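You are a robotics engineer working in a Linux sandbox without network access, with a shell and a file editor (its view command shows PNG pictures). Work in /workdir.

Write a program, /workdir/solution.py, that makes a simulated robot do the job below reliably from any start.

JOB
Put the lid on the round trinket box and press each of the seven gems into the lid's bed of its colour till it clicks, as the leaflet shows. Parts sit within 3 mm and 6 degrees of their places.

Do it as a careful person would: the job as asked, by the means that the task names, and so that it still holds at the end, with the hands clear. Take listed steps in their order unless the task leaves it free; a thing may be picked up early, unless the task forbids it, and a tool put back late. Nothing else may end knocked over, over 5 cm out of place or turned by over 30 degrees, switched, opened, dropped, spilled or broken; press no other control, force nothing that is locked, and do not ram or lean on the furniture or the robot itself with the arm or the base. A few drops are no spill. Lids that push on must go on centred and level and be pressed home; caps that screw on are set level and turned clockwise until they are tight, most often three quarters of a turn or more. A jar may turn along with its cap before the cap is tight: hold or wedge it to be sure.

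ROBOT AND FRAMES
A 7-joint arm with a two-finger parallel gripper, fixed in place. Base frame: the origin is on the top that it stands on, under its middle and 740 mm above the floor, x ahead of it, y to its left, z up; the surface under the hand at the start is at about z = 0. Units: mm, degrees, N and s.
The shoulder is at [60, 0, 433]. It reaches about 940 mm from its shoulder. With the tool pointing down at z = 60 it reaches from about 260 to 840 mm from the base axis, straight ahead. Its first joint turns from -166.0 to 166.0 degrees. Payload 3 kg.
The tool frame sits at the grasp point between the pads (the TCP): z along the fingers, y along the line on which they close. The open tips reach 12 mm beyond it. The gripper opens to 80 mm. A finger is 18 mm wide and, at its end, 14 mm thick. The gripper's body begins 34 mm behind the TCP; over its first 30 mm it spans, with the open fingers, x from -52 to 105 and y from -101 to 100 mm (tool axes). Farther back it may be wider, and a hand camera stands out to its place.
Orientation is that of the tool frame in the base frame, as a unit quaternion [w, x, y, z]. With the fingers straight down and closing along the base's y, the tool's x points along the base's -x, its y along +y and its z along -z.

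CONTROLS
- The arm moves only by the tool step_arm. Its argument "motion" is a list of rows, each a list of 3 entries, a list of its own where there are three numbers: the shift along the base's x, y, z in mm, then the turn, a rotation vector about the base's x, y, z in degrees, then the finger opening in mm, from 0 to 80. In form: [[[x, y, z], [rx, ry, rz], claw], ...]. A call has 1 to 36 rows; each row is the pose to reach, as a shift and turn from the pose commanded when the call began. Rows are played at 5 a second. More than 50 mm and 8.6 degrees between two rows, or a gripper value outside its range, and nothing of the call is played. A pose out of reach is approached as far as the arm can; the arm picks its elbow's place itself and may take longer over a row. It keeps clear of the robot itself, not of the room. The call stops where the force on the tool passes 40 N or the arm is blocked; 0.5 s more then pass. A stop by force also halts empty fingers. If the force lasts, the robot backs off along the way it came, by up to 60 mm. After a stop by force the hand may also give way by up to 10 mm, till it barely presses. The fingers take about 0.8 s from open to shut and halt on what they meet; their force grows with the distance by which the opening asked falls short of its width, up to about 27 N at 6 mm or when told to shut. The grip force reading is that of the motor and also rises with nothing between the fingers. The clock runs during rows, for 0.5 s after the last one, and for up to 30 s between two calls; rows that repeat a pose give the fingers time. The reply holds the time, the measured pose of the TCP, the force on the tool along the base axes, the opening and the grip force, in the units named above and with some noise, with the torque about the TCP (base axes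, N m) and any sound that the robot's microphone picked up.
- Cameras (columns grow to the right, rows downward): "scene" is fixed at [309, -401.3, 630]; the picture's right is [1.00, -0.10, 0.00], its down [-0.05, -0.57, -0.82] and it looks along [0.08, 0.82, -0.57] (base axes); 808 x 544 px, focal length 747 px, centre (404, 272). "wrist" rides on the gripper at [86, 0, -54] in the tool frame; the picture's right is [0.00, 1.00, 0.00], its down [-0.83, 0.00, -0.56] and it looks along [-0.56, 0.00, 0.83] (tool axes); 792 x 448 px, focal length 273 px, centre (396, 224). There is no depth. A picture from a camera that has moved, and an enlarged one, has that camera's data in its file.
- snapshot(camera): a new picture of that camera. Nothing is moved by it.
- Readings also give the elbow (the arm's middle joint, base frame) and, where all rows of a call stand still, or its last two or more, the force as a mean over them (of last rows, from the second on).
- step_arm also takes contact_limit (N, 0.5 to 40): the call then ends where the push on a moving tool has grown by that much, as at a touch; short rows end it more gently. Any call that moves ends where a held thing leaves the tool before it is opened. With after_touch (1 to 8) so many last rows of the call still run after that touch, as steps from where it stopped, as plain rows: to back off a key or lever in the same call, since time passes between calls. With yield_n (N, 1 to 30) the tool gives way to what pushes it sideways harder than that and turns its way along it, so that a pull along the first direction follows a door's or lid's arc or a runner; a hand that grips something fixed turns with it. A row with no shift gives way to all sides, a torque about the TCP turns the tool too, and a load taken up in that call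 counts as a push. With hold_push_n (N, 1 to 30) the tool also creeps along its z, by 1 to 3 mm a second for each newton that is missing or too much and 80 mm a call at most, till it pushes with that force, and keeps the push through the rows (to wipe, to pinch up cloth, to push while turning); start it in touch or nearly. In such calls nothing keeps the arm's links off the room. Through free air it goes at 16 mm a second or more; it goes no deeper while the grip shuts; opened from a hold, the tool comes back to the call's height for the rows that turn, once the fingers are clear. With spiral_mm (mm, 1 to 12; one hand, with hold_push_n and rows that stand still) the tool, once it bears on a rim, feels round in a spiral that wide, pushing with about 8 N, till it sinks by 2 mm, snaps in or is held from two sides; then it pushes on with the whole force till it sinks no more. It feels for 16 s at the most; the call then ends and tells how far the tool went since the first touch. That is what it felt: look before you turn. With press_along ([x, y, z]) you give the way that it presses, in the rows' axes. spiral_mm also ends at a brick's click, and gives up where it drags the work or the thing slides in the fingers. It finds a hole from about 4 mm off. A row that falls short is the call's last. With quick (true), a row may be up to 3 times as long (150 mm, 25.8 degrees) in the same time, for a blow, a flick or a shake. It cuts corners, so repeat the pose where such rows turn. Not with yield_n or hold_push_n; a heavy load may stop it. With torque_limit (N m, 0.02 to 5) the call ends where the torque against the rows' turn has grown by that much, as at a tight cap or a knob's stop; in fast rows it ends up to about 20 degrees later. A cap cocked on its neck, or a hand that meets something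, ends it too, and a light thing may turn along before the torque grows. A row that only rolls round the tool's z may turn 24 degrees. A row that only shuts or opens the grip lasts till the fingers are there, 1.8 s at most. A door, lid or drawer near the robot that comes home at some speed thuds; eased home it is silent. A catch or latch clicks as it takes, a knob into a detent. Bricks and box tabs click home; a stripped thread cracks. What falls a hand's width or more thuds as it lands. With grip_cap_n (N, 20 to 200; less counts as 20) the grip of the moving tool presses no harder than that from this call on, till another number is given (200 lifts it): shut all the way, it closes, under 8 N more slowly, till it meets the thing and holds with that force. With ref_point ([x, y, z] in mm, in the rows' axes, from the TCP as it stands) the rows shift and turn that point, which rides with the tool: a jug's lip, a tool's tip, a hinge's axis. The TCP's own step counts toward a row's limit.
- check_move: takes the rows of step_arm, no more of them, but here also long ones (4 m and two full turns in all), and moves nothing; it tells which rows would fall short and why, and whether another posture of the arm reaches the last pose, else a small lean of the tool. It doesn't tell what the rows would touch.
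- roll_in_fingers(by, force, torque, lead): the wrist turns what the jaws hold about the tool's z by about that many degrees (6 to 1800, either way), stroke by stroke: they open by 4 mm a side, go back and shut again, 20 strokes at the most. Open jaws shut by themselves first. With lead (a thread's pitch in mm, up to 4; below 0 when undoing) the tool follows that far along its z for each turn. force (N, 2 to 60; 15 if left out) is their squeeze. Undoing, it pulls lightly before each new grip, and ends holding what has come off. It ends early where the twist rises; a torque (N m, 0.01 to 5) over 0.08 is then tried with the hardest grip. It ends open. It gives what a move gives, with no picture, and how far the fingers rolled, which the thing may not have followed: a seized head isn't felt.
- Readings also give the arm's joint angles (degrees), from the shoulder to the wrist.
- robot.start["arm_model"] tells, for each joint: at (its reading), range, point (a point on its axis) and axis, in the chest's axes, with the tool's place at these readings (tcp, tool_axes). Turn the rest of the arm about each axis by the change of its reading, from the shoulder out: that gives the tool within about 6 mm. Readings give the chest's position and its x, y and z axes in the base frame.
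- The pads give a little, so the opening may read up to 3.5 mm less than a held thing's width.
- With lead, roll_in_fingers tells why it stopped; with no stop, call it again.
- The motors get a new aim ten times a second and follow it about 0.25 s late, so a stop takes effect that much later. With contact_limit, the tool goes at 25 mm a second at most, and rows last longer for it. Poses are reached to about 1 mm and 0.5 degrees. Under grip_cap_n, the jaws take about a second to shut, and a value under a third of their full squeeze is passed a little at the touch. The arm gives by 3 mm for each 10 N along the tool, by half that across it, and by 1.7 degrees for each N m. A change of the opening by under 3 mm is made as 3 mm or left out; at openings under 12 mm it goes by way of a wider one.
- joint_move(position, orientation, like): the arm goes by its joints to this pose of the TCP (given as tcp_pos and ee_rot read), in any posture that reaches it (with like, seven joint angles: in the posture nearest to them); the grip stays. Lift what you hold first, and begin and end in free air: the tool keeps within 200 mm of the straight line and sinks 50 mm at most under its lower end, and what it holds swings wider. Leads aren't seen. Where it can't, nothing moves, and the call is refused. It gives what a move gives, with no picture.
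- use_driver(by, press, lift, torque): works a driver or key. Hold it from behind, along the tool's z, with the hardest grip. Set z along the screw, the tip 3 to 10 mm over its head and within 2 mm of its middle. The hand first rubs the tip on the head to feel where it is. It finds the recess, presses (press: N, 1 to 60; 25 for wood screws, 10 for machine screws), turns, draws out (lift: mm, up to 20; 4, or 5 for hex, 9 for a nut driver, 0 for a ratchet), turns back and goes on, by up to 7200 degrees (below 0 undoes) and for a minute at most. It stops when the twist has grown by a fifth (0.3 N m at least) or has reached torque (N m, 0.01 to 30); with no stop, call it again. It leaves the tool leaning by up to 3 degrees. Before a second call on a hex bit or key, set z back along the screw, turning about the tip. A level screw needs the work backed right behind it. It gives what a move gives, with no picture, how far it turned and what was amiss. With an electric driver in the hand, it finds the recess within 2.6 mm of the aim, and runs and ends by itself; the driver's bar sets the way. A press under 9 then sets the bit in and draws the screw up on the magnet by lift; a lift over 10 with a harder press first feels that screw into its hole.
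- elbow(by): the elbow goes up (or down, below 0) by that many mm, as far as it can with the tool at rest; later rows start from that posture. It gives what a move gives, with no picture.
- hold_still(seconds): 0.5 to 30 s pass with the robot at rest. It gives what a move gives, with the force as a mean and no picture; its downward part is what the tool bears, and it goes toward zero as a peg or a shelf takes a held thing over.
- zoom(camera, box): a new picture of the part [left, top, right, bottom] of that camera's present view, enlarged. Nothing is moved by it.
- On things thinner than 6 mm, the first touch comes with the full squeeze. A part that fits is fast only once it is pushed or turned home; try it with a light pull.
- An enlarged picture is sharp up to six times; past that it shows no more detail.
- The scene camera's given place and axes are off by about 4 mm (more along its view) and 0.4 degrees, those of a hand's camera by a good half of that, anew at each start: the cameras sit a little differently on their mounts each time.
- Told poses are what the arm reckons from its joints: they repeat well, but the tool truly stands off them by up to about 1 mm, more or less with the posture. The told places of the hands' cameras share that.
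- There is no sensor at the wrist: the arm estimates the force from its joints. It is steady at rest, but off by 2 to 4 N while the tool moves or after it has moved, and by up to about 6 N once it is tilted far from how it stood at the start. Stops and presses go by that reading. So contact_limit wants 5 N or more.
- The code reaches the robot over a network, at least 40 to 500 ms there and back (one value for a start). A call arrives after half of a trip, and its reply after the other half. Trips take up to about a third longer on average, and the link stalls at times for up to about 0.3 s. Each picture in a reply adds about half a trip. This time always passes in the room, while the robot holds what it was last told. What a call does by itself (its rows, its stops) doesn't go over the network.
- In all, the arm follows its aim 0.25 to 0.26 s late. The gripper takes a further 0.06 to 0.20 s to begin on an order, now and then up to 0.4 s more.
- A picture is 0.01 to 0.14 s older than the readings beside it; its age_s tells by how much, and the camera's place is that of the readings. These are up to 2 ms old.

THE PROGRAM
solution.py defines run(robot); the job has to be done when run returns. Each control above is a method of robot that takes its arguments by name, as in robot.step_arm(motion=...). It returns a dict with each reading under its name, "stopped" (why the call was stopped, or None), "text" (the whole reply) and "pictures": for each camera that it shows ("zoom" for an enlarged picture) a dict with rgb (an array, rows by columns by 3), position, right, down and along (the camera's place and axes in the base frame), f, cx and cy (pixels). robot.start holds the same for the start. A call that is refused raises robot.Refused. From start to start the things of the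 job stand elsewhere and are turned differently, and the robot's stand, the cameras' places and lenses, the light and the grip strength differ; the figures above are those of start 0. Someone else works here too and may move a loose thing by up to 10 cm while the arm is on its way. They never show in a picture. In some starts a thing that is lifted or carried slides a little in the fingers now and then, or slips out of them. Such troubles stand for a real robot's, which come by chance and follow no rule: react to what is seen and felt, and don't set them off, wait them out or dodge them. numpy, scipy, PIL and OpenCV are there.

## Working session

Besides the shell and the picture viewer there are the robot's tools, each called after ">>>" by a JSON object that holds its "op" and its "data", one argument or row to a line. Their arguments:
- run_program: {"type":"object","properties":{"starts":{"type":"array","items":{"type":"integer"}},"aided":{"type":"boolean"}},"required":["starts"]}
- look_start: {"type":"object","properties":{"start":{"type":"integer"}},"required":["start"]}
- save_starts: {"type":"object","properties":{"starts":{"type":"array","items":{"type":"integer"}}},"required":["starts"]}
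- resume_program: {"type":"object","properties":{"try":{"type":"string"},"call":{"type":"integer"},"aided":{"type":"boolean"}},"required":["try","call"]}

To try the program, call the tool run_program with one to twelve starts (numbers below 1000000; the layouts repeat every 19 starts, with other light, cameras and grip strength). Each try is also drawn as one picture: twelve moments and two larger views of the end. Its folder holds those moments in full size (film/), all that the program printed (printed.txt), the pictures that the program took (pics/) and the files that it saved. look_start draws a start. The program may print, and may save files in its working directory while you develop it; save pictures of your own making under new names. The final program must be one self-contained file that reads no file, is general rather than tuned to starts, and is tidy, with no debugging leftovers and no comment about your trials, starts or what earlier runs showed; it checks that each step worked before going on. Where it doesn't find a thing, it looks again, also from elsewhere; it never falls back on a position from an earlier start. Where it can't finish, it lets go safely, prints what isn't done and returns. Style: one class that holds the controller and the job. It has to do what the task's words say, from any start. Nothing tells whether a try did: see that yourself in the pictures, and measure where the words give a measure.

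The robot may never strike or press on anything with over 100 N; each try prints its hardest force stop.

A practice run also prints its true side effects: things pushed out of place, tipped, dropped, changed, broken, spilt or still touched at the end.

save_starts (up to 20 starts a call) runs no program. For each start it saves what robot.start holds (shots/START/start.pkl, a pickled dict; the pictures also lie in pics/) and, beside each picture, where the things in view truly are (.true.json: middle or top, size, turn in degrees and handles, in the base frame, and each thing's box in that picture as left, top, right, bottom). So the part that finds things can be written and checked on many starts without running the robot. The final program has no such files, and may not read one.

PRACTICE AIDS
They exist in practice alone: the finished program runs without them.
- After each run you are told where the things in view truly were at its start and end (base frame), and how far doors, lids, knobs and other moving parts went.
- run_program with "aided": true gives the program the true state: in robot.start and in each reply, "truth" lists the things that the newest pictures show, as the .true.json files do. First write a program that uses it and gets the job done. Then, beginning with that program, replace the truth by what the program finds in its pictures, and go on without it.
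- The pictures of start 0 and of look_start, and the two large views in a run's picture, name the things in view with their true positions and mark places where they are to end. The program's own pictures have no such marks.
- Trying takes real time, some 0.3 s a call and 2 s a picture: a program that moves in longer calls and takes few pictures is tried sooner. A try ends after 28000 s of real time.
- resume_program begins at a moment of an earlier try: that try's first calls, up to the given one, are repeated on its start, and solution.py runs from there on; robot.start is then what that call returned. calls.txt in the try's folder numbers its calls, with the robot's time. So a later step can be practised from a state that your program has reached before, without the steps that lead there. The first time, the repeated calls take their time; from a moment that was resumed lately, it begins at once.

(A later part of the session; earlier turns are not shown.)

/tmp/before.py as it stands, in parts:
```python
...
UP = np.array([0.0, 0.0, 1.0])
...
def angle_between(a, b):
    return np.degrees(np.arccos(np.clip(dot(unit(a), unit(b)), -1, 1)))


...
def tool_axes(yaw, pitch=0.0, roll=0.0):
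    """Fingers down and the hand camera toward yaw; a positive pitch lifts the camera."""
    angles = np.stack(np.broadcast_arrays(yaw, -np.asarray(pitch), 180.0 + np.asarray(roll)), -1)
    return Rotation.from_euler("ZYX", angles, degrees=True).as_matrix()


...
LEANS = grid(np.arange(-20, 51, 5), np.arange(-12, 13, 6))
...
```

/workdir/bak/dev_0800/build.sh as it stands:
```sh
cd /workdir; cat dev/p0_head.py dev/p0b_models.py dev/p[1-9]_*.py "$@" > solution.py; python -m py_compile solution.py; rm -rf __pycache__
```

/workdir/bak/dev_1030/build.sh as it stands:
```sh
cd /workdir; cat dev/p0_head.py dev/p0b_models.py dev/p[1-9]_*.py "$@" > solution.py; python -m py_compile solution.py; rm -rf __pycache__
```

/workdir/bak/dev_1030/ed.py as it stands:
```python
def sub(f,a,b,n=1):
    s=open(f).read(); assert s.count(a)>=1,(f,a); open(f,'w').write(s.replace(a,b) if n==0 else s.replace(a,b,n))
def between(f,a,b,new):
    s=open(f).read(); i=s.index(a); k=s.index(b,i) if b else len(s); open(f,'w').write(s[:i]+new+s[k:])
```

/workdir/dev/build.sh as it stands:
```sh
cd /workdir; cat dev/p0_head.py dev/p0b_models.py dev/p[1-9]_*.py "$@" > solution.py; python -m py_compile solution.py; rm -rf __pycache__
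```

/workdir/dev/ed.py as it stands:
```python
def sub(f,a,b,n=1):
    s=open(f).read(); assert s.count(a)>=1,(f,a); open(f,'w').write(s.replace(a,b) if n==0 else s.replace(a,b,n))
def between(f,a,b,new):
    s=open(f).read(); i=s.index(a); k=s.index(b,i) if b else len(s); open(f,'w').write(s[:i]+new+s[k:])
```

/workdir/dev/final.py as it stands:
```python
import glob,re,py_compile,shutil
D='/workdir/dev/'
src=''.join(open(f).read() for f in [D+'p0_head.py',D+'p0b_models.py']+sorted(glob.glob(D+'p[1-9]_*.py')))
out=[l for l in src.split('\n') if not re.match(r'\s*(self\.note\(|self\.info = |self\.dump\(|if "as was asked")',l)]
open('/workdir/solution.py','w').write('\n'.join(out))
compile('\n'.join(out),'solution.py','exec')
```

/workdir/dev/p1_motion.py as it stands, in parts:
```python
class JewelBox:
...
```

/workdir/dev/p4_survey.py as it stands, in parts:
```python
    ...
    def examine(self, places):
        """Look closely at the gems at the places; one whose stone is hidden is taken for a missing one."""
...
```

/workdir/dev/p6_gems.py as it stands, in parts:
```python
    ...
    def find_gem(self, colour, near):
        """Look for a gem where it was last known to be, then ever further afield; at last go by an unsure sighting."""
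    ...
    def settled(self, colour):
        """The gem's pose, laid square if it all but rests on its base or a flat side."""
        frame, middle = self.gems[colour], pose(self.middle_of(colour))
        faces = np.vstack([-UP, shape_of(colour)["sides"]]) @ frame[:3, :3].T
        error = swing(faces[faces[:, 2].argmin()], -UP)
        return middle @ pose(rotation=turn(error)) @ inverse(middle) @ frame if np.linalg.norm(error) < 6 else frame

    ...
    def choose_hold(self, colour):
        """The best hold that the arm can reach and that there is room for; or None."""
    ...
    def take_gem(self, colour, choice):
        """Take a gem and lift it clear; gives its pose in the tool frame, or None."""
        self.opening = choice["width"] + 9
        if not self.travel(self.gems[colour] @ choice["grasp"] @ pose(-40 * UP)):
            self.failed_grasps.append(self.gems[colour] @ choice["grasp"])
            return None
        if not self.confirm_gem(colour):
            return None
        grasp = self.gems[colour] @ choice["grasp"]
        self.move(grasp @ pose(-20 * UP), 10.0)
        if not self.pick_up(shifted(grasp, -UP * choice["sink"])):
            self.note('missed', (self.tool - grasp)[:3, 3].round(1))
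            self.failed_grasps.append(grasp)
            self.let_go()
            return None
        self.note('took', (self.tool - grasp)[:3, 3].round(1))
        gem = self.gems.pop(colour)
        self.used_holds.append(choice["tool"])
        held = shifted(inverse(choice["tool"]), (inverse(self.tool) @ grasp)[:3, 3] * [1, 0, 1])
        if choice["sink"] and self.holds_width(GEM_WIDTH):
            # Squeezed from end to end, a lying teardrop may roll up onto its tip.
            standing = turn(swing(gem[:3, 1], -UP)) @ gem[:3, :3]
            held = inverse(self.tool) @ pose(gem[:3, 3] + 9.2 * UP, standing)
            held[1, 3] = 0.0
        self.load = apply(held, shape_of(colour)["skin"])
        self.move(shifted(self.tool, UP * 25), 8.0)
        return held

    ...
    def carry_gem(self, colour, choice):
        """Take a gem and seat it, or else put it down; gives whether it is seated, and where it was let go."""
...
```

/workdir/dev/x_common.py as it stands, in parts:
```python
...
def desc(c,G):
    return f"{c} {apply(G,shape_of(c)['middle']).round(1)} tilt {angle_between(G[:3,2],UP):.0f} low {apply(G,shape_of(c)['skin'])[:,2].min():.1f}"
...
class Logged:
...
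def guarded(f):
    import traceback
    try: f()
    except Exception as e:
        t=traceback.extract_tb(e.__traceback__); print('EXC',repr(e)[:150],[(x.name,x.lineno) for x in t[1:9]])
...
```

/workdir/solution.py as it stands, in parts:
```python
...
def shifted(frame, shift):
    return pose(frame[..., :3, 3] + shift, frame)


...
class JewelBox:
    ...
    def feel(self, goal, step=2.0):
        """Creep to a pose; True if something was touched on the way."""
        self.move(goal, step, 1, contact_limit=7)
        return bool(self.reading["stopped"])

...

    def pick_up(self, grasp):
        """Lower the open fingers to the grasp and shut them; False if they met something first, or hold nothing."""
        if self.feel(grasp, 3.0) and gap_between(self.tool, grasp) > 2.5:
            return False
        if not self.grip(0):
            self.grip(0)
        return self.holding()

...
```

```bash
cd /workdir; cat > dev/x_flip.py <<'E'
# practice only: lays gems upside down before they are set
class Flipper(JewelBox):
    flipping=False
    def rest_costs(s,shape,holds):
        cost,height=JewelBox.rest_costs(shape,holds)
        if not s.flipping: return cost,height
        gravity=np.einsum("nij,lj->nli",holds[:,:3,:3],-tool_axes(0.0,*LEANS.T)[:,2])
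        askew=np.degrees(np.arccos(np.clip((gravity@shape["sides"].T).max(2),-1,1)))
        a=angle_between(gravity,UP)
        return np.where(np.isfinite(cost),3*a+askew*(a>70),np.inf),height
    def hold_options(s,colour):
        o=JewelBox.hold_options(s,colour)
        return [h for h in o if not h['seats']] if s.flipping else o
    def set_gem(s,colour):
        if colour in ('yellow','red','blue','pink'):
            s.flipping=True; near=s.row[:3,3]; s.used_holds=[]
            for _ in range(5):
                if not s.find_gem(colour,near): break
                s.gems[colour]=s.settled(colour)
                if s.gems[colour][2,2]<-0.9: break
                c=s.choose_hold(colour)
                s.note('flip',desc(colour,s.gems[colour]),c and s.info)
                if c is None: break
                _,near=s.carry_gem(colour,c); s.gems.pop(colour,None); s.examine([near])
            s.flipping=False
        return JewelBox.set_gem(s,colour)
def run(robot):
    guarded(Flipper(Logged(robot,3000)).run)
E
sh dev/build.sh dev/x_common.py dev/x_flip.py
```

```text
(no output)
```

>>> {"op": "run_program", "data": {
  "starts": [206,208,202,205],
  "aided": true
}}

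```text
start 206: the program ran to its end; ended at 1147 s after 597 calls; force stops 1, the hardest at 40 N; side effects: none; picture: runs/039_start206/film.png
truly, at the start (base frame, mm): round trinket box middle [190.0, -405.0, 25.0], turned -90.0 degrees; trinket box lid middle [200.0, -174.0, 26.0], turned -101.0 degrees; red teardrop gem middle [63.0, -686.0, 8.0], turned 143.0 degrees; orange teardrop gem middle [226.0, -595.0, 14.0], turned 156.0 degrees; yellow teardrop gem middle [169.0, -605.0, 14.0], turned -7.0 degrees; green teardrop gem middle [296.0, -542.0, 12.0], turned 53.0 degrees; blue teardrop gem middle [147.0, -641.0, 14.0], turned 92.0 degrees; purple teardrop gem middle [252.0, -674.0, 14.0], turned -58.0 degrees; round pink gem middle [299.0, -610.0, 10.0], turned -17.0 degrees; gem board middle [200.0, -595.0, 3.0], turned -90.0 degrees; jewelled box leaflet middle [467.0, -441.0, 133.0], turned -90.0 degrees; lid board middle [200.0, -174.0, 3.0], turned -101.0 degrees
truly, at the end (base frame, mm): round trinket box middle [190.0, -405.0, 25.0], turned -90.0 degrees; trinket box lid middle [190.0, -405.0, 63.0], turned -88.0 degrees; red teardrop gem middle [232.0, -403.0, 64.0], turned -88.0 degrees; orange teardrop gem middle [214.0, -441.0, 64.0], turned -88.0 degrees; yellow teardrop gem middle [169.0, -443.0, 64.0], turned -88.0 degrees; green teardrop gem middle [148.0, -406.0, 64.0], turned -88.0 degrees; blue teardrop gem middle [166.0, -368.0, 64.0], turned -87.0 degrees; purple teardrop gem middle [212.0, -367.0, 64.0], turned -88.0 degrees; round pink gem middle [190.0, -405.0, 86.0], turned 64.0 degrees; jewelled box leaflet middle [467.0, -441.0, 133.0], turned -90.0 degrees; gem board middle [200.0, -595.0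, 3.0], turned -90.0 degrees; lid board middle [200.0, -174.0, 3.0], turned -101.0 degrees
The lid is on and all seven gems are in their beds.

start 208: the program ran to its end; ended at 1273 s after 606 calls; force stops 2, the hardest at 40 N; side effects: none; picture: runs/039_start208/film.png
truly, at the start (base frame, mm): round trinket box middle [223.0, 491.0, 25.0], turned 45.0 degrees; trinket box lid middle [46.0, 336.0, 26.0], turned 47.0 degrees; red teardrop gem middle [234.0, 611.0, 7.0], turned -18.0 degrees; orange teardrop gem middle [332.0, 582.0, 14.0], turned 128.0 degrees; yellow teardrop gem middle [419.0, 660.0, 14.0], turned -148.0 degrees; green teardrop gem middle [422.0, 600.0, 14.0], turned -142.0 degrees; blue teardrop gem middle [291.0, 612.0, 14.0], turned 179.0 degrees; purple teardrop gem middle [277.0, 716.0, 8.0], turned -150.0 degrees; round pink gem middle [383.0, 679.0, 14.0], turned 131.0 degrees; lid board middle [46.0, 336.0, 3.0], turned 47.0 degrees; jewelled box leaflet middle [61.0, 714.0, 133.0], turned 38.0 degrees; gem board middle [350.0, 633.0, 3.0], turned 45.0 degrees
truly, at the end (base frame, mm): round trinket box middle [223.0, 492.0, 25.0], turned 45.0 degrees; trinket box lid middle [222.0, 493.0, 63.0], turned 45.0 degrees; red teardrop gem middle [192.0, 523.0, 64.0], turned 45.0 degrees; orange teardrop gem middle [232.0, 535.0, 64.0], turned 45.0 degrees; yellow teardrop gem middle [265.0, 503.0, 64.0], turned 45.0 degrees; green teardrop gem middle [252.0, 463.0, 64.0], turned 44.0 degrees; blue teardrop gem middle [212.0, 450.0, 64.0], turned 46.0 degrees; purple teardrop gem middle [180.0, 483.0, 64.0], turned 46.0 degrees; round pink gem middle [222.0, 493.0, 86.0], turned 34.0 degrees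; jewelled box leaflet middle [61.0, 714.0, 133.0], turned 38.0 degrees; gem board middle [350.0, 633.0, 3.0], turned 45.0 degrees; lid board middle [46.0, 336.0, 3.0], turned 47.0 degrees
The lid is on and all seven gems are in their beds.

start 202: the program ran to its end; ended at 1005 s after 502 calls; force stops 0; side effects: none; picture: runs/039_start202/film.png
truly, at the start (base frame, mm): round trinket box middle [448.0, 182.0, 25.0], turned 3.0 degrees; trinket box lid middle [223.0, 141.0, 26.0], turned 18.0 degrees; red teardrop gem middle [691.0, 61.0, 14.0], turned -20.0 degrees; orange teardrop gem middle [603.0, 103.0, 14.0], turned -177.0 degrees; yellow teardrop gem middle [632.0, 236.0, 14.0], turned -14.0 degrees; green teardrop gem middle [644.0, 188.0, 14.0], turned -12.0 degrees; blue teardrop gem middle [622.0, 51.0, 8.0], turned 114.0 degrees; purple teardrop gem middle [586.0, 166.0, 14.0], turned -158.0 degrees; round pink gem middle [733.0, 110.0, 11.0], turned 85.0 degrees; gem board middle [645.0, 150.0, 3.0], turned 0.0 degrees; lid board middle [223.0, 141.0, 3.0], turned 18.0 degrees
truly, at the end (base frame, mm): round trinket box middle [447.0, 182.0, 25.0], turned 2.0 degrees; trinket box lid middle [448.0, 181.0, 63.0], turned 1.0 degrees; red teardrop gem middle [447.0, 223.0, 64.0], turned 1.0 degrees; orange teardrop gem middle [484.0, 205.0, 64.0], turned 1.0 degrees; yellow teardrop gem middle [485.0, 159.0, 64.0], turned 1.0 degrees; green teardrop gem middle [449.0, 139.0, 64.0], turned 1.0 degrees; blue teardrop gem middle [411.0, 157.0, 64.0], turned 2.0 degrees; purple teardrop gem middle [410.0, 203.0, 64.0], turned 1.0 degrees; round pink gem middle [448.0, 181.0, 86.0], turned -32.0 degrees; jewelled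 box leaflet middle [450.0, 407.0, 133.0], turned -4.0 degrees; gem board middle [645.0, 150.0, 3.0], turned 0.0 degrees; lid board middle [223.0, 141.0, 3.0], turned 18.0 degrees
The lid is on and all seven gems are in their beds.

start 205: the program ran to its end; ended at 1276 s after 598 calls; force stops 0; side effects: none; picture: runs/039_start205/film.png
truly, at the start (base frame, mm): round trinket box middle [90.0, -505.0, 25.0], turned -90.0 degrees; trinket box lid middle [103.0, -285.0, 26.0], turned -109.0 degrees; red teardrop gem middle [41.0, -665.0, 14.0], turned -32.0 degrees; orange teardrop gem middle [57.0, -743.0, 14.0], turned 106.0 degrees; yellow teardrop gem middle [105.0, -713.0, 14.0], turned -102.0 degrees; green teardrop gem middle [197.0, -673.0, 12.0], turned -92.0 degrees; blue teardrop gem middle [187.0, -781.0, 11.0], turned 18.0 degrees; purple teardrop gem middle [186.0, -730.0, 14.0], turned 55.0 degrees; round pink gem middle [86.0, -670.0, 14.0], turned 5.0 degrees; jewelled box leaflet middle [340.0, -523.0, 133.0], turned -87.0 degrees; lid board middle [103.0, -285.0, 3.0], turned -109.0 degrees; gem board middle [100.0, -695.0, 3.0], turned -90.0 degrees
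truly, at the end (base frame, mm): round trinket box middle [90.0, -506.0, 25.0], turned -90.0 degrees; trinket box lid middle [91.0, -506.0, 63.0], turned -90.0 degrees; red teardrop gem middle [133.0, -506.0, 64.0], turned -90.0 degrees; orange teardrop gem middle [114.0, -544.0, 64.0], turned -90.0 degrees; yellow teardrop gem middle [68.0, -543.0, 64.0], turned -90.0 degrees; green teardrop gem middle [48.0, -506.0, 64.0], turned -90.0 degrees; blue teardrop gem middle [68.0, -469.0, 64.0], turned -91.0 degrees; purple teardrop gem middle [114.0, -469.0, 64.0], turned -90.0 degrees; round pink gem middle [91.0, -506.0, 86.0], turned 2.0 degrees; jewelled box leaflet middle [340.0, -523.0, 133.0], turned -87.0 degrees; gem board middle [100.0, -695.0, 3.0], turned -90.0 degrees; lid board middle [103.0, -285.0, 3.0], turned -109.0 degrees
The lid is on and all seven gems are in their beds.
```

```bash
cd /workdir; for d in runs/039_start*; do echo $d; grep -E " == |flip|put_down|\] set |STOP|missed|lid touch" $d/notes.txt | sed -E 's/ \| F.*//; s/\[ *-?[0-9.]+ +-?[0-9.]+ +-?[0-9.]+ *\]//; s/low [0-9.]+ //; s/room [0-9.]+ //; s/sink [0-9.]+ //; s/roll 0 //; s/seats //' | awk '/==|flip|STOP|lid touch/{printf "\n%s",substr($0,1,90); next}{ $1="";$2=""; printf " /%s",$0}' | grep -v "True$" ; echo; done | cut -c1-170
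```

```text
runs/039_start202

[66 #35] lid touch 
[72 #36] STOP  ['stopped in row 8: it sank and bears again, or is held from two sides; the
[185 #96] flip yellow  tilt 0 cost 478 width 16.5 slant 20 False /  put_down [50. 12.] 373 120 88.0 tilt 71 /  set 1.3
[227 #115] flip yellow  tilt 90 cost 193 width 24.8 slant 20 False /  put_down [50. 0.] 60 130 59.0 tilt 160 /  set -3.1
[263 #132] == yellow  tilt 179 cost 329 width 26.4 slant 20 False /  put_down [45. 0.] 199 190 25.0 tilt 115 /  set 0.9
[295 #148] == yellow  tilt 90 cost 201 width 24.8 slant 10 False /  put_down [45. 0.] 63 130 2.0 tilt 35 /  set -0.1
[386 #195] flip red  tilt 0 cost 484 width 26.4 slant 20 False /  put_down [ 50. -12.] 353 140 60.0 tilt 71 /  set -3.0
[424 #213] flip red  tilt 90 cost 187 width 24.8 slant 20 False /  put_down [50. 0.] 61 130 58.0 tilt 160 /  set -2.7
[459 #230] == red  tilt 179 cost 331 width 26.4 slant 20 False /  put_down [50. 0.] 198 190 1.0 tilt 110 /  set -1.8
[493 #246] == red  tilt 90 cost 200 width 24.8 slant 10 False /  put_down [45. 0.] 60 130 2.0 tilt 35 /  set -0.3
[557 #276] STOP  ['stopped in row 8: it sank and bears again, or is held from two sides; t
[591 #295] flip blue  tilt 0 cost 553 width 16.5 slant 12 roll 7 False /  put_down [ 50. -12.] 406 140 72.0 tilt 61 /  set 0.0
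[633 #314] flip blue  tilt 0 cost 490 width 26.4 slant 20 False /  put_down [ 50. -12.] 353 140 57.0 tilt 71 /  set -3.3
[667 #331] flip blue  tilt 90 cost 183 width 24.8 slant 20 False /  put_down [50. 0.] 60 130 58.0 tilt 160 /  set -3.2
[703 #348] == blue  tilt 180 cost 334 width 26.4 slant 20 False /  put_down [50. 0.] 198 200 4.0 tilt 110 /  set -2.2
[736 #364] == blue  tilt 90 cost 187 width 24.8 slant 20 False /  put_down [45. 0.] 53 130 6.0 tilt 25 /  set -0.2
[821 #410] flip pink  tilt 31 cost 395 width 16.5 slant 15 roll 10 False /  put_down [50. 0.] 270 130 58.0 tilt 90 /  set -3.1
[854 #426] flip pink  tilt 90 cost 181 width 16.5 slant 20 roll 2 False /  put_down [50. 0.] 60 130 58.0 tilt 160 /  set -2.3
[889 #443] == pink  tilt 180 cost 290 width 16.5 slant 20 False /  put_down [50. 0.] 188 200 3.0 tilt 110 /  set -2.1
[922 #459] == pink  tilt 90 cost 171 width 16.5 slant 11 roll 5 False /  put_down [50. 0.] 67 210 1.0 tilt 30 /  set -2.5

runs/039_start205

[61 #31] lid touch 
[220 #106] flip yellow  tilt 0 cost 491 width 16.5 slant 20 False /  put_down [50. 12.] 373 20 87.0 tilt 71 /  set 1.8
[259 #123] flip yellow  tilt 90 cost 179 width 24.8 slant 20 False /  put_down [50. 0.] 59 30 59.0 tilt 160 /  set -3.0
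[298 #140] == yellow  tilt 179 cost 334 width 26.4 slant 21 False /  put_down [45. 0.] 199 90 24.0 tilt 115 /  set 1.6
[334 #156] == yellow  tilt 90 cost 189 width 24.8 slant 20 False /  put_down [45. 0.] 68 90 1.0 tilt 25 /  set 0.3
[431 #203] flip red  tilt 0 cost 525 width 16.5 slant 20 False /  put_down [ 50. -12.] 419 40 58.0 tilt 71 /  set -2.8
[494 #232] flip red  tilt 90 cost 180 width 24.8 slant 20 False /  put_down [50. 0.] 60 30 60.0 tilt 160 /  set -3.0
[533 #249] == red  tilt 180 cost 330 width 26.4 slant 20 False /  put_down [50. 0.] 198 100 7.0 tilt 110 /  set -1.7
[570 #265] == red  tilt 90 cost 187 width 24.8 slant 20 False /  put_down [45. 0.] 70 90 1.0 tilt 25 /  set 0.3
[669 #311] STOP  ['stopped in row 8: it sank and bears again, or is held from two sides; t
[673 #314] flip blue  tilt 35 cost 473 width 26.4 slant 25 roll 11 False /  put_down [50. 12.] 258 20 59.0 tilt 101 /  set -3.2
[710 #331] flip blue  tilt 90 cost 199 width 24.8 slant 15 False /  put_down [50. 0.] 75 30 59.0 tilt 155 /  set -2.8
[749 #348] == blue  tilt 180 cost 331 width 26.4 slant 20 False /  put_down [45. 0.] 199 90 24.0 tilt 115 /  set 6.5
[786 #365] == blue  tilt 90 cost 153 width 16.5 slant 10 False /  put_down [45. 0.] 61 40 15.0 tilt 35 /  set 0.1
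[841 #389] STOP  ['stopped in row 10: the held thing left the tool; the commanded pose is 
[910 #424] == green  tilt 22 cost 105 width 16.5 slant 4 roll 4 False /  put_down [-20. 0.] 4 40 57.0 tilt 0
[926 #431] STOP  ['stopped in row 14: the held thing left the tool; the commanded pose is 
[971 #453] == green  tilt 0 cost 117 width 16.5 slant 20 False /  put_down [-20. 0.] 4 40 58.0 tilt 0 /  set 0.6
[1037 #486] flip pink  tilt 0 cost 452 width 16.5 slant 20 False /  put_down [ 50. -12.] 347 40 58.0 tilt 71 /  set -3.4
[1072 #502] flip pink  tilt 90 cost 181 width 16.5 slant 20 roll 2 False /  put_down [50. 0.] 60 30 60.0 tilt 160 /  set -0.8
[1111 #519] == pink  tilt 180 cost 290 width 16.5 slant 20 False /  put_down [50. 0.] 189 100 4.0 tilt 110 /  set -1.6
[1151 #536] == pink  tilt 90 cost 155 width 16.5 slant 20 False /  put_down [45. 0.] 55 110 12.0 tilt 25 /  set 0.5

runs/039_start206

[55 #30] lid touch 
[58 #32] STOP  ['stopped in row 3: the force on the tool passed its limit at 40 N (the rea
[162 #88] flip yellow  tilt 0 cost 486 width 26.4 slant 20 False /  put_down [50. 12.] 353 30 61.0 tilt 71 /  set -3.6
[202 #106] flip yellow  tilt 90 cost 190 width 24.8 slant 20 False /  put_down [50. 0.] 60 40 59.0 tilt 160 /  set -3.1
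[236 #123] == yellow  tilt 180 cost 337 width 26.4 slant 20 False /  put_down [50. 0.] 197 100 5.0 tilt 110 /  set -1.8
[270 #140] == yellow  tilt 90 cost 200 width 24.8 slant 10 False /  put_down [45. 0.] 63 40 1.0 tilt 35 /  set -0.4
[341 #178] STOP  ['stopped in row 6: the held thing left the tool; the commanded pose is n
[379 #200] == orange  tilt 180 cost 349 width 16.5 slant 20 False /  put_down [50. 12.] 233 90 36.0 tilt 109 /  set 0.2
[411 #216] == orange  tilt 90 cost 199 width 24.8 slant 15 False /  put_down [45. 0.] 56 40 2.0 tilt 30 /  set -0.7
[472 #247] flip red  tilt 0 cost 493 width 26.4 slant 20 False /  put_down [50. 12.] 353 30 61.0 tilt 71 /  set -2.6
[503 #263] flip red  tilt 90 cost 190 width 24.8 slant 20 False /  put_down [50. 0.] 60 40 59.0 tilt 160 /  set -3.8
[538 #280] == red  tilt 180 cost 335 width 26.4 slant 20 False /  put_down [45. 0.] 199 100 24.0 tilt 115 /  set 0.4
[571 #297] == red  tilt 90 cost 200 width 24.8 slant 10 False /  put_down [45. 0.] 66 40 1.0 tilt 35 /  set -0.3
[660 #344] flip blue  tilt 0 cost 489 width 26.4 slant 20 False /  put_down [50. 12.] 353 30 61.0 tilt 71 /  set -2.4
[699 #363] flip blue  tilt 90 cost 188 width 24.8 slant 20 False /  put_down [50. 0.] 60 40 59.0 tilt 160 /  set -3.2
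[733 #380] flip blue  tilt 90 cost 198 width 24.8 slant 20 False /  put_down [50. 0.] 60 40 59.0 tilt 160 /  set -3.5
[771 #397] == blue  tilt 179 cost 333 width 26.4 slant 21 False /  put_down [45. 0.] 199 100 24.0 tilt 115 /  set 0.4
[802 #413] == blue  tilt 90 cost 200 width 24.8 slant 10 False /  put_down [45. 0.] 60 40 1.0 tilt 35 /  set -0.3
[858 #444] == green  tilt 26 cost 114 width 16.5 slant 11 roll 11 False /  put_down [-20. 0.] 4 220 64.0 tilt 0 /  set 0.9
[915 #476] flip pink  tilt 25 cost 398 width 16.5 slant 17 roll 6 False /  put_down [50. 0.] 270 40 62.0 tilt 90
[927 #483] STOP  ['stopped in row 7: the held thing left the tool; the commanded pose is n
[965 #504] flip pink  tilt 129 cost 122 width 16.5 slant 9 roll 1 False /  put_down [50. 0.] 30 40 59.0 tilt 170 /  set -3.2
[998 #520] flip pink  tilt 128 cost 107 width 16.5 slant 32 roll 1 False /  put_down [-20. 0.] 0 120 31.0 tilt 180 /  set 0.8
[1034 #537] == pink  tilt 180 cost 292 width 16.5 slant 20 False /  put_down [50. 0.] 186 100 5.0 tilt 110 /  set -1.9
[1067 #553] == pink  tilt 90 cost 171 width 16.5 slant 11 roll 5 False /  put_down [45. 0.] 69 120 9.0 tilt 35 /  set 0.4

runs/039_start208

[66 #33] lid touch 
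[190 #95] flip yellow  tilt 0 cost 482 width 26.4 slant 20 False /  put_down [ 50. -12.] 353 190 59.0 tilt 71 /  set -2.9
[227 #111] flip yellow  tilt 90 cost 190 width 24.8 slant 20 False /  put_down [50. 0.] 60 180 59.0 tilt 160 /  set -2.1
[290 #140] flip yellow  tilt 90 cost 185 width 24.8 slant 20 False /  put_down [50. 0.] 60 180 59.0 tilt 160 /  set -2.2
[326 #157] == yellow  tilt 180 cost 335 width 26.4 slant 20 False /  put_down [50. 0.] 199 250 1.0 tilt 110 /  set -1.4
[365 #174] == yellow  tilt 90 cost 192 width 24.8 slant 20 False
[374 #178] STOP  ['stopped in row 9: the force on the tool passed its limit at 40 N (the r /  put_down [45. 0.] 67 250 0.0 tilt 25 /  set 0.4
[463 #222] flip red  tilt 90 cost 357 width 26.7 slant 20 False /  put_down [50. 12.] 70 250 65.0 tilt 157
[484 #231] STOP  ['stopped in row 8: the held thing left the tool; the commanded pose is n
[501 #239] flip red  tilt 90 cost 225 width 24.8 slant 20 False /  put_down [50. 0.] 60 180 59.0 tilt 160 /  set -2.6
[540 #257] == red  tilt 180 cost 329 width 26.4 slant 20 False /  put_down [45. 0.] 199 250 24.0 tilt 115 /  set 0.2
[574 #273] == red  tilt 90 cost 189 width 24.8 slant 20 False
[584 #277] STOP  ['stopped in row 9: the force on the tool passed its limit at 40 N (the r /  put_down [45. 0.] 68 250 0.0 tilt 25
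[590 #280] STOP  ['stopped in row 7: the held thing left the tool; the commanded pose is n
[632 #301] == red  tilt 90 cost 190 width 24.8 slant 20 False /  put_down [45. 0.] 53 190 5.0 tilt 25 /  set 0.5
[687 #326] STOP  ['stopped in row 10: the held thing left the tool; the commanded pose is 
[760 #361] STOP  ['stopped in row 8: it sank and bears again, or is held from two sides; t
[764 #364] == purple  tilt 90 cost 277 width 24.8 slant 10 False /  put_down [0. 6.] 215 0 35.0 tilt 100 /  set 0.0
[798 #381] == purple  tilt 90 cost 192 width 24.8 slant 20 False /  put_down [45. 0.] 70 270 7.0 tilt 25 /  set 0.2
[860 #412] flip blue  tilt 0 cost 482 width 16.5 slant 20 False /  put_down [ 50. -12.] 373 190 86.0 tilt 71 /  set 0.0
[897 #429] flip blue  tilt 90 cost 190 width 24.8 slant 20 False /  put_down [50. 0.] 60 180 59.0 tilt 160 /  set -2.8
[935 #446] == blue  tilt 180 cost 334 width 26.4 slant 20 False /  put_down [45. 0.] 199 250 24.0 tilt 115 /  set 5.5
[972 #463] == blue  tilt 90 cost 153 width 16.5 slant 10 False /  put_down [45. 0.] 62 200 9.0 tilt 35 /  set 0.3
[1075 #513] flip pink  tilt 0 cost 450 width 16.5 slant 20 False /  put_down [ 50. -12.] 347 190 59.0 tilt 71 /  set -3.0
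[1112 #530] flip pink  tilt 90 cost 183 width 16.5 slant 21 roll 5 False /  put_down [50. 0.] 60 180 59.0 tilt 160 /  set -1.1
[1150 #547] == pink  tilt 180 cost 292 width 16.5 slant 20 False /  put_down [50. 0.] 188 250 1.0 tilt 110 /  set -2.7
[1185 #563] == pink  tilt 90 cost 171 width 16.5 slant 11 roll 5 False /  put_down [45. 0.] 69 270 5.0 tilt 35 /  set 0.2
```

```bash
cd /workdir; grep -v TRUTH runs/039_start206/log.txt | sed -n '28,34p' | cut -c1-330; echo; grep -v TRUTH runs/039_start208/log.txt | sed -n '176,181p;275,281p' | cut -c1-330; grep -E "#(17[5-9]|27[4-9]|180)\]" runs/039_start208/notes.txt | cut -c1-200; grep -h "its limit at" runs/0[23]*/notes.txt | wc -l; for f in runs/0[23]*/log.txt; do grep -H "passed its" $f | sed -E 's/runs.//; s/.log.txt//; s/pol.*w / w /' | cut -c1-200; done
```

```text
28 zoom
29 52.0 step_arm {'motion': (7, [-35.0, -6.0, -7.0], [0.0, -0.0, -0.0], 0.0)} -> [190.8, -405.1, 90.6] pol [-72, 426, 37, 0, 0] q [-83, 29, 6, 146, -26, 6, -62] w 27.8 F [2.3, -2.1, -4.3]   
30 55.0 step_arm {'motion': (15, [-0.0, 0.0, -20.0], [0.0, -0.0, -0.0], 0.0), 'contact_limit': 7} -> [190.3, -405.3, 77.5] pol [-72, 426, 37, 0, 0] q [-82, 31, 4, 145, -26, 5, -62] w 27.5 F [1.1, -1.5, -4.1] stopped in row 12: the force on the tool changed by as much   
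31 57.1 step_arm {'motion': (8, [0.0, 0.0, 0.0], [0.0, 0.0, -0.0], 0.0), 'hold_push_n': 12} -> [190.4, -405.4, 77.1] pol [-72, 426, 37, 0, 0] q [-82, 31, 4, 145, -26, 5, -62] w 27.5 F [0.3, 1.9, 8.3]   
32 58.1 step_arm {'motion': (8, [0.0, 0.0, 0.0], [0.0, 0.0, 0.0], 0.0), 'hold_push_n': 22} -> [190.6, -405.2, 76.6] pol [-72, 426, 37, 0, 0] q [-82, 31, 4, 145, -26, 5, -62] w 27.5 F [-0.4, -0.9, -0.5] stopped in row 3: the force on the tool passed its limit at   
33 59.1 step_arm {'motion': (2, [0.0, 0.0, 2.0], [0.0, 0.0, -0.0], 0.0)} -> [190.6, -405.4, 78.3] pol [-72, 426, 37, 0, 0] q [-82, 31, 4, 145, -26, 5, -62] w 27.5 F [0.1, -1.3, -4.4]   
34 60.7 step_arm {'motion': (3, [0.0, 0.0, 0.0], [-0.0, -0.0, -0.0], 55.5)} -> [190.6, -405.5, 78.7] pol [-72, 426, 37, 0, 0] q [-82, 31, 4, 145, -26, 5, -62] w 55.6 F [0.3, -1.5, -0.7]   

176 zoom
177 371.8 step_arm {'motion': (4, [2.0, 7.0, -19.0], [-0.0, 0.0, -0.0], 33.8)} -> [396.2, 383.9, 35.0] pol [49, 510, -16, 20, -5] q [30, 48, 12, 134, -13, -17, -28] w 33.8 F [0.4, -1.4, -0.3]   
178 374.4 step_arm {'motion': (9, [1.0, 7.0, -20.0], [-0.0, 0.0, -0.0], 33.8), 'contact_limit': 7} -> [397.1, 390.7, 15.3] pol [49, 516, -17, 20, -5] q [31, 52, 11, 130, -13, -18, -28] w 33.8 F [-0.6, 0.2, 0.3] stopped in row 9: the force on the tool passed its limit at   
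179 375.9 step_arm {'motion': (3, [0.0, 0.0, 0.0], [0.0, -0.0, -0.0], 0.0)} -> [397.1, 390.7, 15.3] pol [49, 516, -17, 20, -5] q [31, 52, 11, 130, -13, -18, -28] w 23.2 F [-0.8, -0.4, 0.2]   
180 377.6 step_arm {'motion': (5, [0.0, 0.0, 25.0], [0.0, -0.0, -0.0], 0.0)} -> [397.2, 390.8, 40.7] pol [49, 516, -17, 20, -5] q [30, 48, 12, 133, -13, -16, -27] w 23.2 F [-1.4, -0.8, -0.3]   
181 380.9 step_arm {'motion': (13, [6.0, 1.0, -11.0], [-62.0, 18.0, -7.0], 0.0)} -> [402.6, 392.1, 29.1] pol [49, 521, -24, -42, 15] q [55, 61, -2, 86, -10, 77, -10] w 23.2 F [-5.2, 2.2, 1.2]   
275 zoom
276 581.6 step_arm {'motion': (4, [1.0, 7.0, -19.0], [0.0, 0.0, -0.0], 33.8)} -> [396.2, 385.0, 34.7] pol [49, 511, -13, 20, -3] q [24, 49, 22, 133, 10, -16, -54] w 33.8 F [-0.6, -3.0, 1.2]   
277 584.1 step_arm {'motion': (9, [1.0, 6.0, -20.0], [0.0, 0.0, 0.0], 33.8), 'contact_limit': 7} -> [397.9, 391.7, 15.4] pol [49, 517, -13, 20, -3] q [25, 53, 21, 130, 10, -16, -54] w 33.8 F [0.6, -2.3, 0.8] stopped in row 9: the force on the tool passed its limit at   
278 585.6 step_arm {'motion': (3, [0.0, 0.0, 0.0], [-0.0, 0.0, -0.0], 0.0)} -> [398.0, 391.4, 15.4] pol [49, 517, -13, 20, -3] q [25, 53, 21, 130, 10, -16, -54] w 23.8 F [-1.0, -1.7, 0.8]   
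279 587.4 step_arm {'motion': (5, [0.0, 0.0, 25.0], [-0.0, 0.0, -0.0], 0.0)} -> [398.1, 391.4, 40.5] pol [49, 517, -13, 20, -3] q [25, 48, 22, 133, 10, -14, -54] w 23.8 F [-0.2, -0.5, 0.0]   
280 589.5 step_arm {'motion': (13, [5.0, 1.0, -11.0], [-63.0, 16.0, -10.0], 0.0)} -> [400.9, 392.1, 40.6] pol [49, 520, -20, -22, 9] q [64, 49, -13, 109, 6, 46, -25] w 0.0 F [-3.0, 2.4, 1.8] stopped in row 7: the held thing left the tool; the commande  
281 591.1 step_arm {'motion': (3, [0.0, 0.0, 0.0], [-0.0, 0.0, 0.0], 24.0)} -> [400.8, 392.0, 40.4] pol [49, 519, -20, -22, 9] q [64, 49, -13, 109, 6, 46, -25] w 24.0 F [-2.9, 2.3, 1.8]   
[370 #176] confirm_gem yellow 0.8 [ 0.2 -0.2 -0. ] | F [0, -2, -1] w 33.8  
[374 #178] STOP [397. 391.  15.] ['stopped in row 9: the force on the tool passed its limit at 40 N (the readings are from after the stop); the commanded pose is now the measured one'] | F [-1, 0, 0] 
[376 #179] took [-0.5 -0.1 -0.6] | F [-1, 0, 0] w 23.2  
[378 #180] put_down [403. 392.   0.] [45.  0.] 67 250 0.0 tilt 25 | F [-1, -1, 0] w 23.2  
[580 #275] confirm_gem red 0.87 [ 0.4 -0.4 -0. ] | F [-1, -1, 0] w 33.8  
[584 #277] STOP [398. 392.  15.] ['stopped in row 9: the force on the tool passed its limit at 40 N (the readings are from after the stop); the commanded pose is now the measured one'] | F [1, -2, 1] 
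[586 #278] took [ 0.3  0.  -0.6] | F [-1, -2, 0] w 23.8  
[587 #279] put_down [403. 392.   0.] [45.  0.] 68 250 0.0 tilt 25 | F [0, 0, 0] w 23.8  
16
023_start12:183 339.1 step_arm {'motion': (8, [0.0, 0.0, 0.0], [0.0, -0.0, -0.0], 0.0), 'hold_push_n': 30} -> [488.3, 162.1, 84.5]  w 6: the force on the tool passed its limit at   snap
023_start3:241 431.0 step_arm {'motion': (8, [0.0, 0.0, 0.0], [-0.0, 0.0, 0.0], 0.0), 'hold_push_n': 30} -> [236.3, -455.3, 84.3]  w 3: the force on the tool passed its limit at   snap
023_start5:175 351.9 step_arm {'motion': (8, [0.0, 0.0, 0.0], [-0.0, 0.0, 0.0], 0.0), 'hold_push_n': 30} -> [218.1, -442.7, 84.2]  w 3: the force on the tool passed its limit at   snap
025_start5:73 1061.2 step_arm {'motion': (21, [21.0, 77.0, 0.0], [0.0, -0.0, -0.0], 0.0), 'hold_push_n': 6} -> [362.2, -126.8, 27.3]  w 18: the force on the tool passed its limit at  
026_start13:217 467.7 step_arm {'motion': (8, [0.0, 0.0, 0.0], [-0.0, -0.0, -0.0], 0.0), 'hold_push_n': 20} -> [170.6, -317.6, 84.8]  w 3: the force on the tool passed its limit at   snap
026_start14:33 73.3 step_arm {'motion': (8, [0.0, 0.0, 0.0], [0.0, -0.0, 0.0], 0.0), 'hold_push_n': 22} -> [129.8, -441.6, 76.7]  w 4: the force on the tool passed its limit at   
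026_start4:205 413.1 step_arm {'motion': (3, [0.0, 0.0, 0.0], [0.0, -0.0, 0.0], 0.0)} -> [-40.3, -520.1, 15.2]  w 1: the force on the tool passed its limit at   
026_start9:168 374.5 step_arm {'motion': (5, [0.0, 0.0, 25.0], [-0.0, -0.0, -0.0], 0.0)} -> [-112.0, -478.3, 22.0]  w 3: the force on the tool passed its limit at   
029_start17:285 519.2 step_arm {'motion': (5, [0.0, 0.0, 25.0], [0.0, 0.0, 0.0], 0.0)} -> [-110.4, -499.4, 25.0]  w 3: the force on the tool passed its limit at   
034_start10:311 604.2 step_arm {'motion': (21, [80.0, 1.0, 0.0], [-0.0, 0.0, 1.0], 0.0), 'contact_limit': 30} -> [196.1, -381.9, 75.9]  w 18: the force on the tool passed its limit at  
034_start13:185 404.6 step_arm {'motion': (3, [0.0, 0.0, 0.0], [-0.0, -0.0, -0.0], 0.0)} -> [-7.9, -521.2, 16.9]  w 1: the force on the tool passed its limit at   
037_start126:165 346.7 step_arm {'motion': (9, [0.0, -1.0, -22.0], [0.0, 0.0, -0.0], 33.8), 'contact_limit': 7} -> [502.6, 68.1, 12.5]  w 9: the force on the tool passed its limit at   
037_start132:358 703.2 step_arm {'motion': (3, [0.0, 0.0, 0.0], [-0.0, -0.0, -0.0], 0.0)} -> [278.1, 713.3, 13.3]  w 3: the force on the tool passed its limit at   
039_start206:32 58.1 step_arm {'motion': (8, [0.0, 0.0, 0.0], [0.0, 0.0, 0.0], 0.0), 'hold_push_n': 22} -> [190.6, -405.2, 76.6]  w 3: the force on the tool passed its limit at   
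039_start208:178 374.4 step_arm {'motion': (9, [1.0, 7.0, -20.0], [-0.0, 0.0, -0.0], 33.8), 'contact_limit': 7} -> [397.1, 390.7, 15.3]  w 9: the force on the tool passed its limit at   
039_start208:277 584.1 step_arm {'motion': (9, [1.0, 6.0, -20.0], [0.0, 0.0, 0.0], 33.8), 'contact_limit': 7} -> [397.9, 391.7, 15.4]  w 9: the force on the tool passed its limit at   
```

```bash
cd /workdir; python - <<'E'
import sys; sys.path.insert(0,'dev')
from ed import *
import glob
f=[x for x in glob.glob('dev/p[1-9]_*.py') if 'def pick_up' in open(x).read()][0]
sub(f,'def pick_up(self, grasp):','def pick_up(self, grasp, step=3.0):')
sub(f,'if self.feel(grasp, 3.0) and gap','if self.feel(grasp, step) and gap')
sub('dev/p6_gems.py','self.pick_up(shifted(grasp, -UP * choice["sink"])):','self.pick_up(shifted(grasp, -UP * choice["sink"]), 1.2 if choice["sink"] else 3.0):')
E
python dev/final.py; awk 'length>120' solution.py; diff bak/final_v2.py solution.py; cp solution.py bak/final_v3.py
```

```text
341a342
>         self.used_holds = []
1048c1049
<     def pick_up(self, grasp):
---
>     def pick_up(self, grasp, step=3.0):
1050c1051
<         if self.feel(grasp, 3.0) and gap_between(self.tool, grasp) > 2.5:
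---
>         if self.feel(grasp, step) and gap_between(self.tool, grasp) > 2.5:
1258,1259c1259,1261
<         cost = np.where(tipping < 0.75, 80 * tipping, 150 + askew) + 3 * fall + np.abs(LEANS) @ [0.2, 0.6]
<         return np.where(fall < 8, cost, np.inf), gem_depth + fall
---
>         on_crown = np.clip(np.degrees(np.arctan2(np.maximum(foot, 6), 4.0)) + 5 - angle_between(gravity, UP), 0, 30)
>         cost = np.where(tipping < 0.75, 80 * tipping, 150 + askew + 3 * on_crown)
>         return np.where(fall < 8, cost + 3 * fall + np.abs(LEANS) @ [0.2, 0.6], np.inf), gem_depth + fall
1285c1287,1288
<         purpose = np.minimum(seating, 90 + self.rest_costs(shape, tools)[0].min(1))
---
>         repeats = sum(np.linalg.norm(rotvec_of(tools @ inverse(used)), axis=1) < 45 for used in self.used_holds)
>         purpose = np.minimum(seating, 90 + self.rest_costs(shape, tools)[0].min(1) + 30 * repeats)
1323c1326
<         if not self.pick_up(shifted(grasp, -UP * choice["sink"])):
---
>         if not self.pick_up(shifted(grasp, -UP * choice["sink"]), 1.2 if choice["sink"] else 3.0):
1327a1331
>         self.used_holds.append(choice["tool"])
1535c1539
<         near, pressed = self.row[:3, 3], False
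---
>         near, pressed, self.used_holds = self.row[:3, 3], False, []
```

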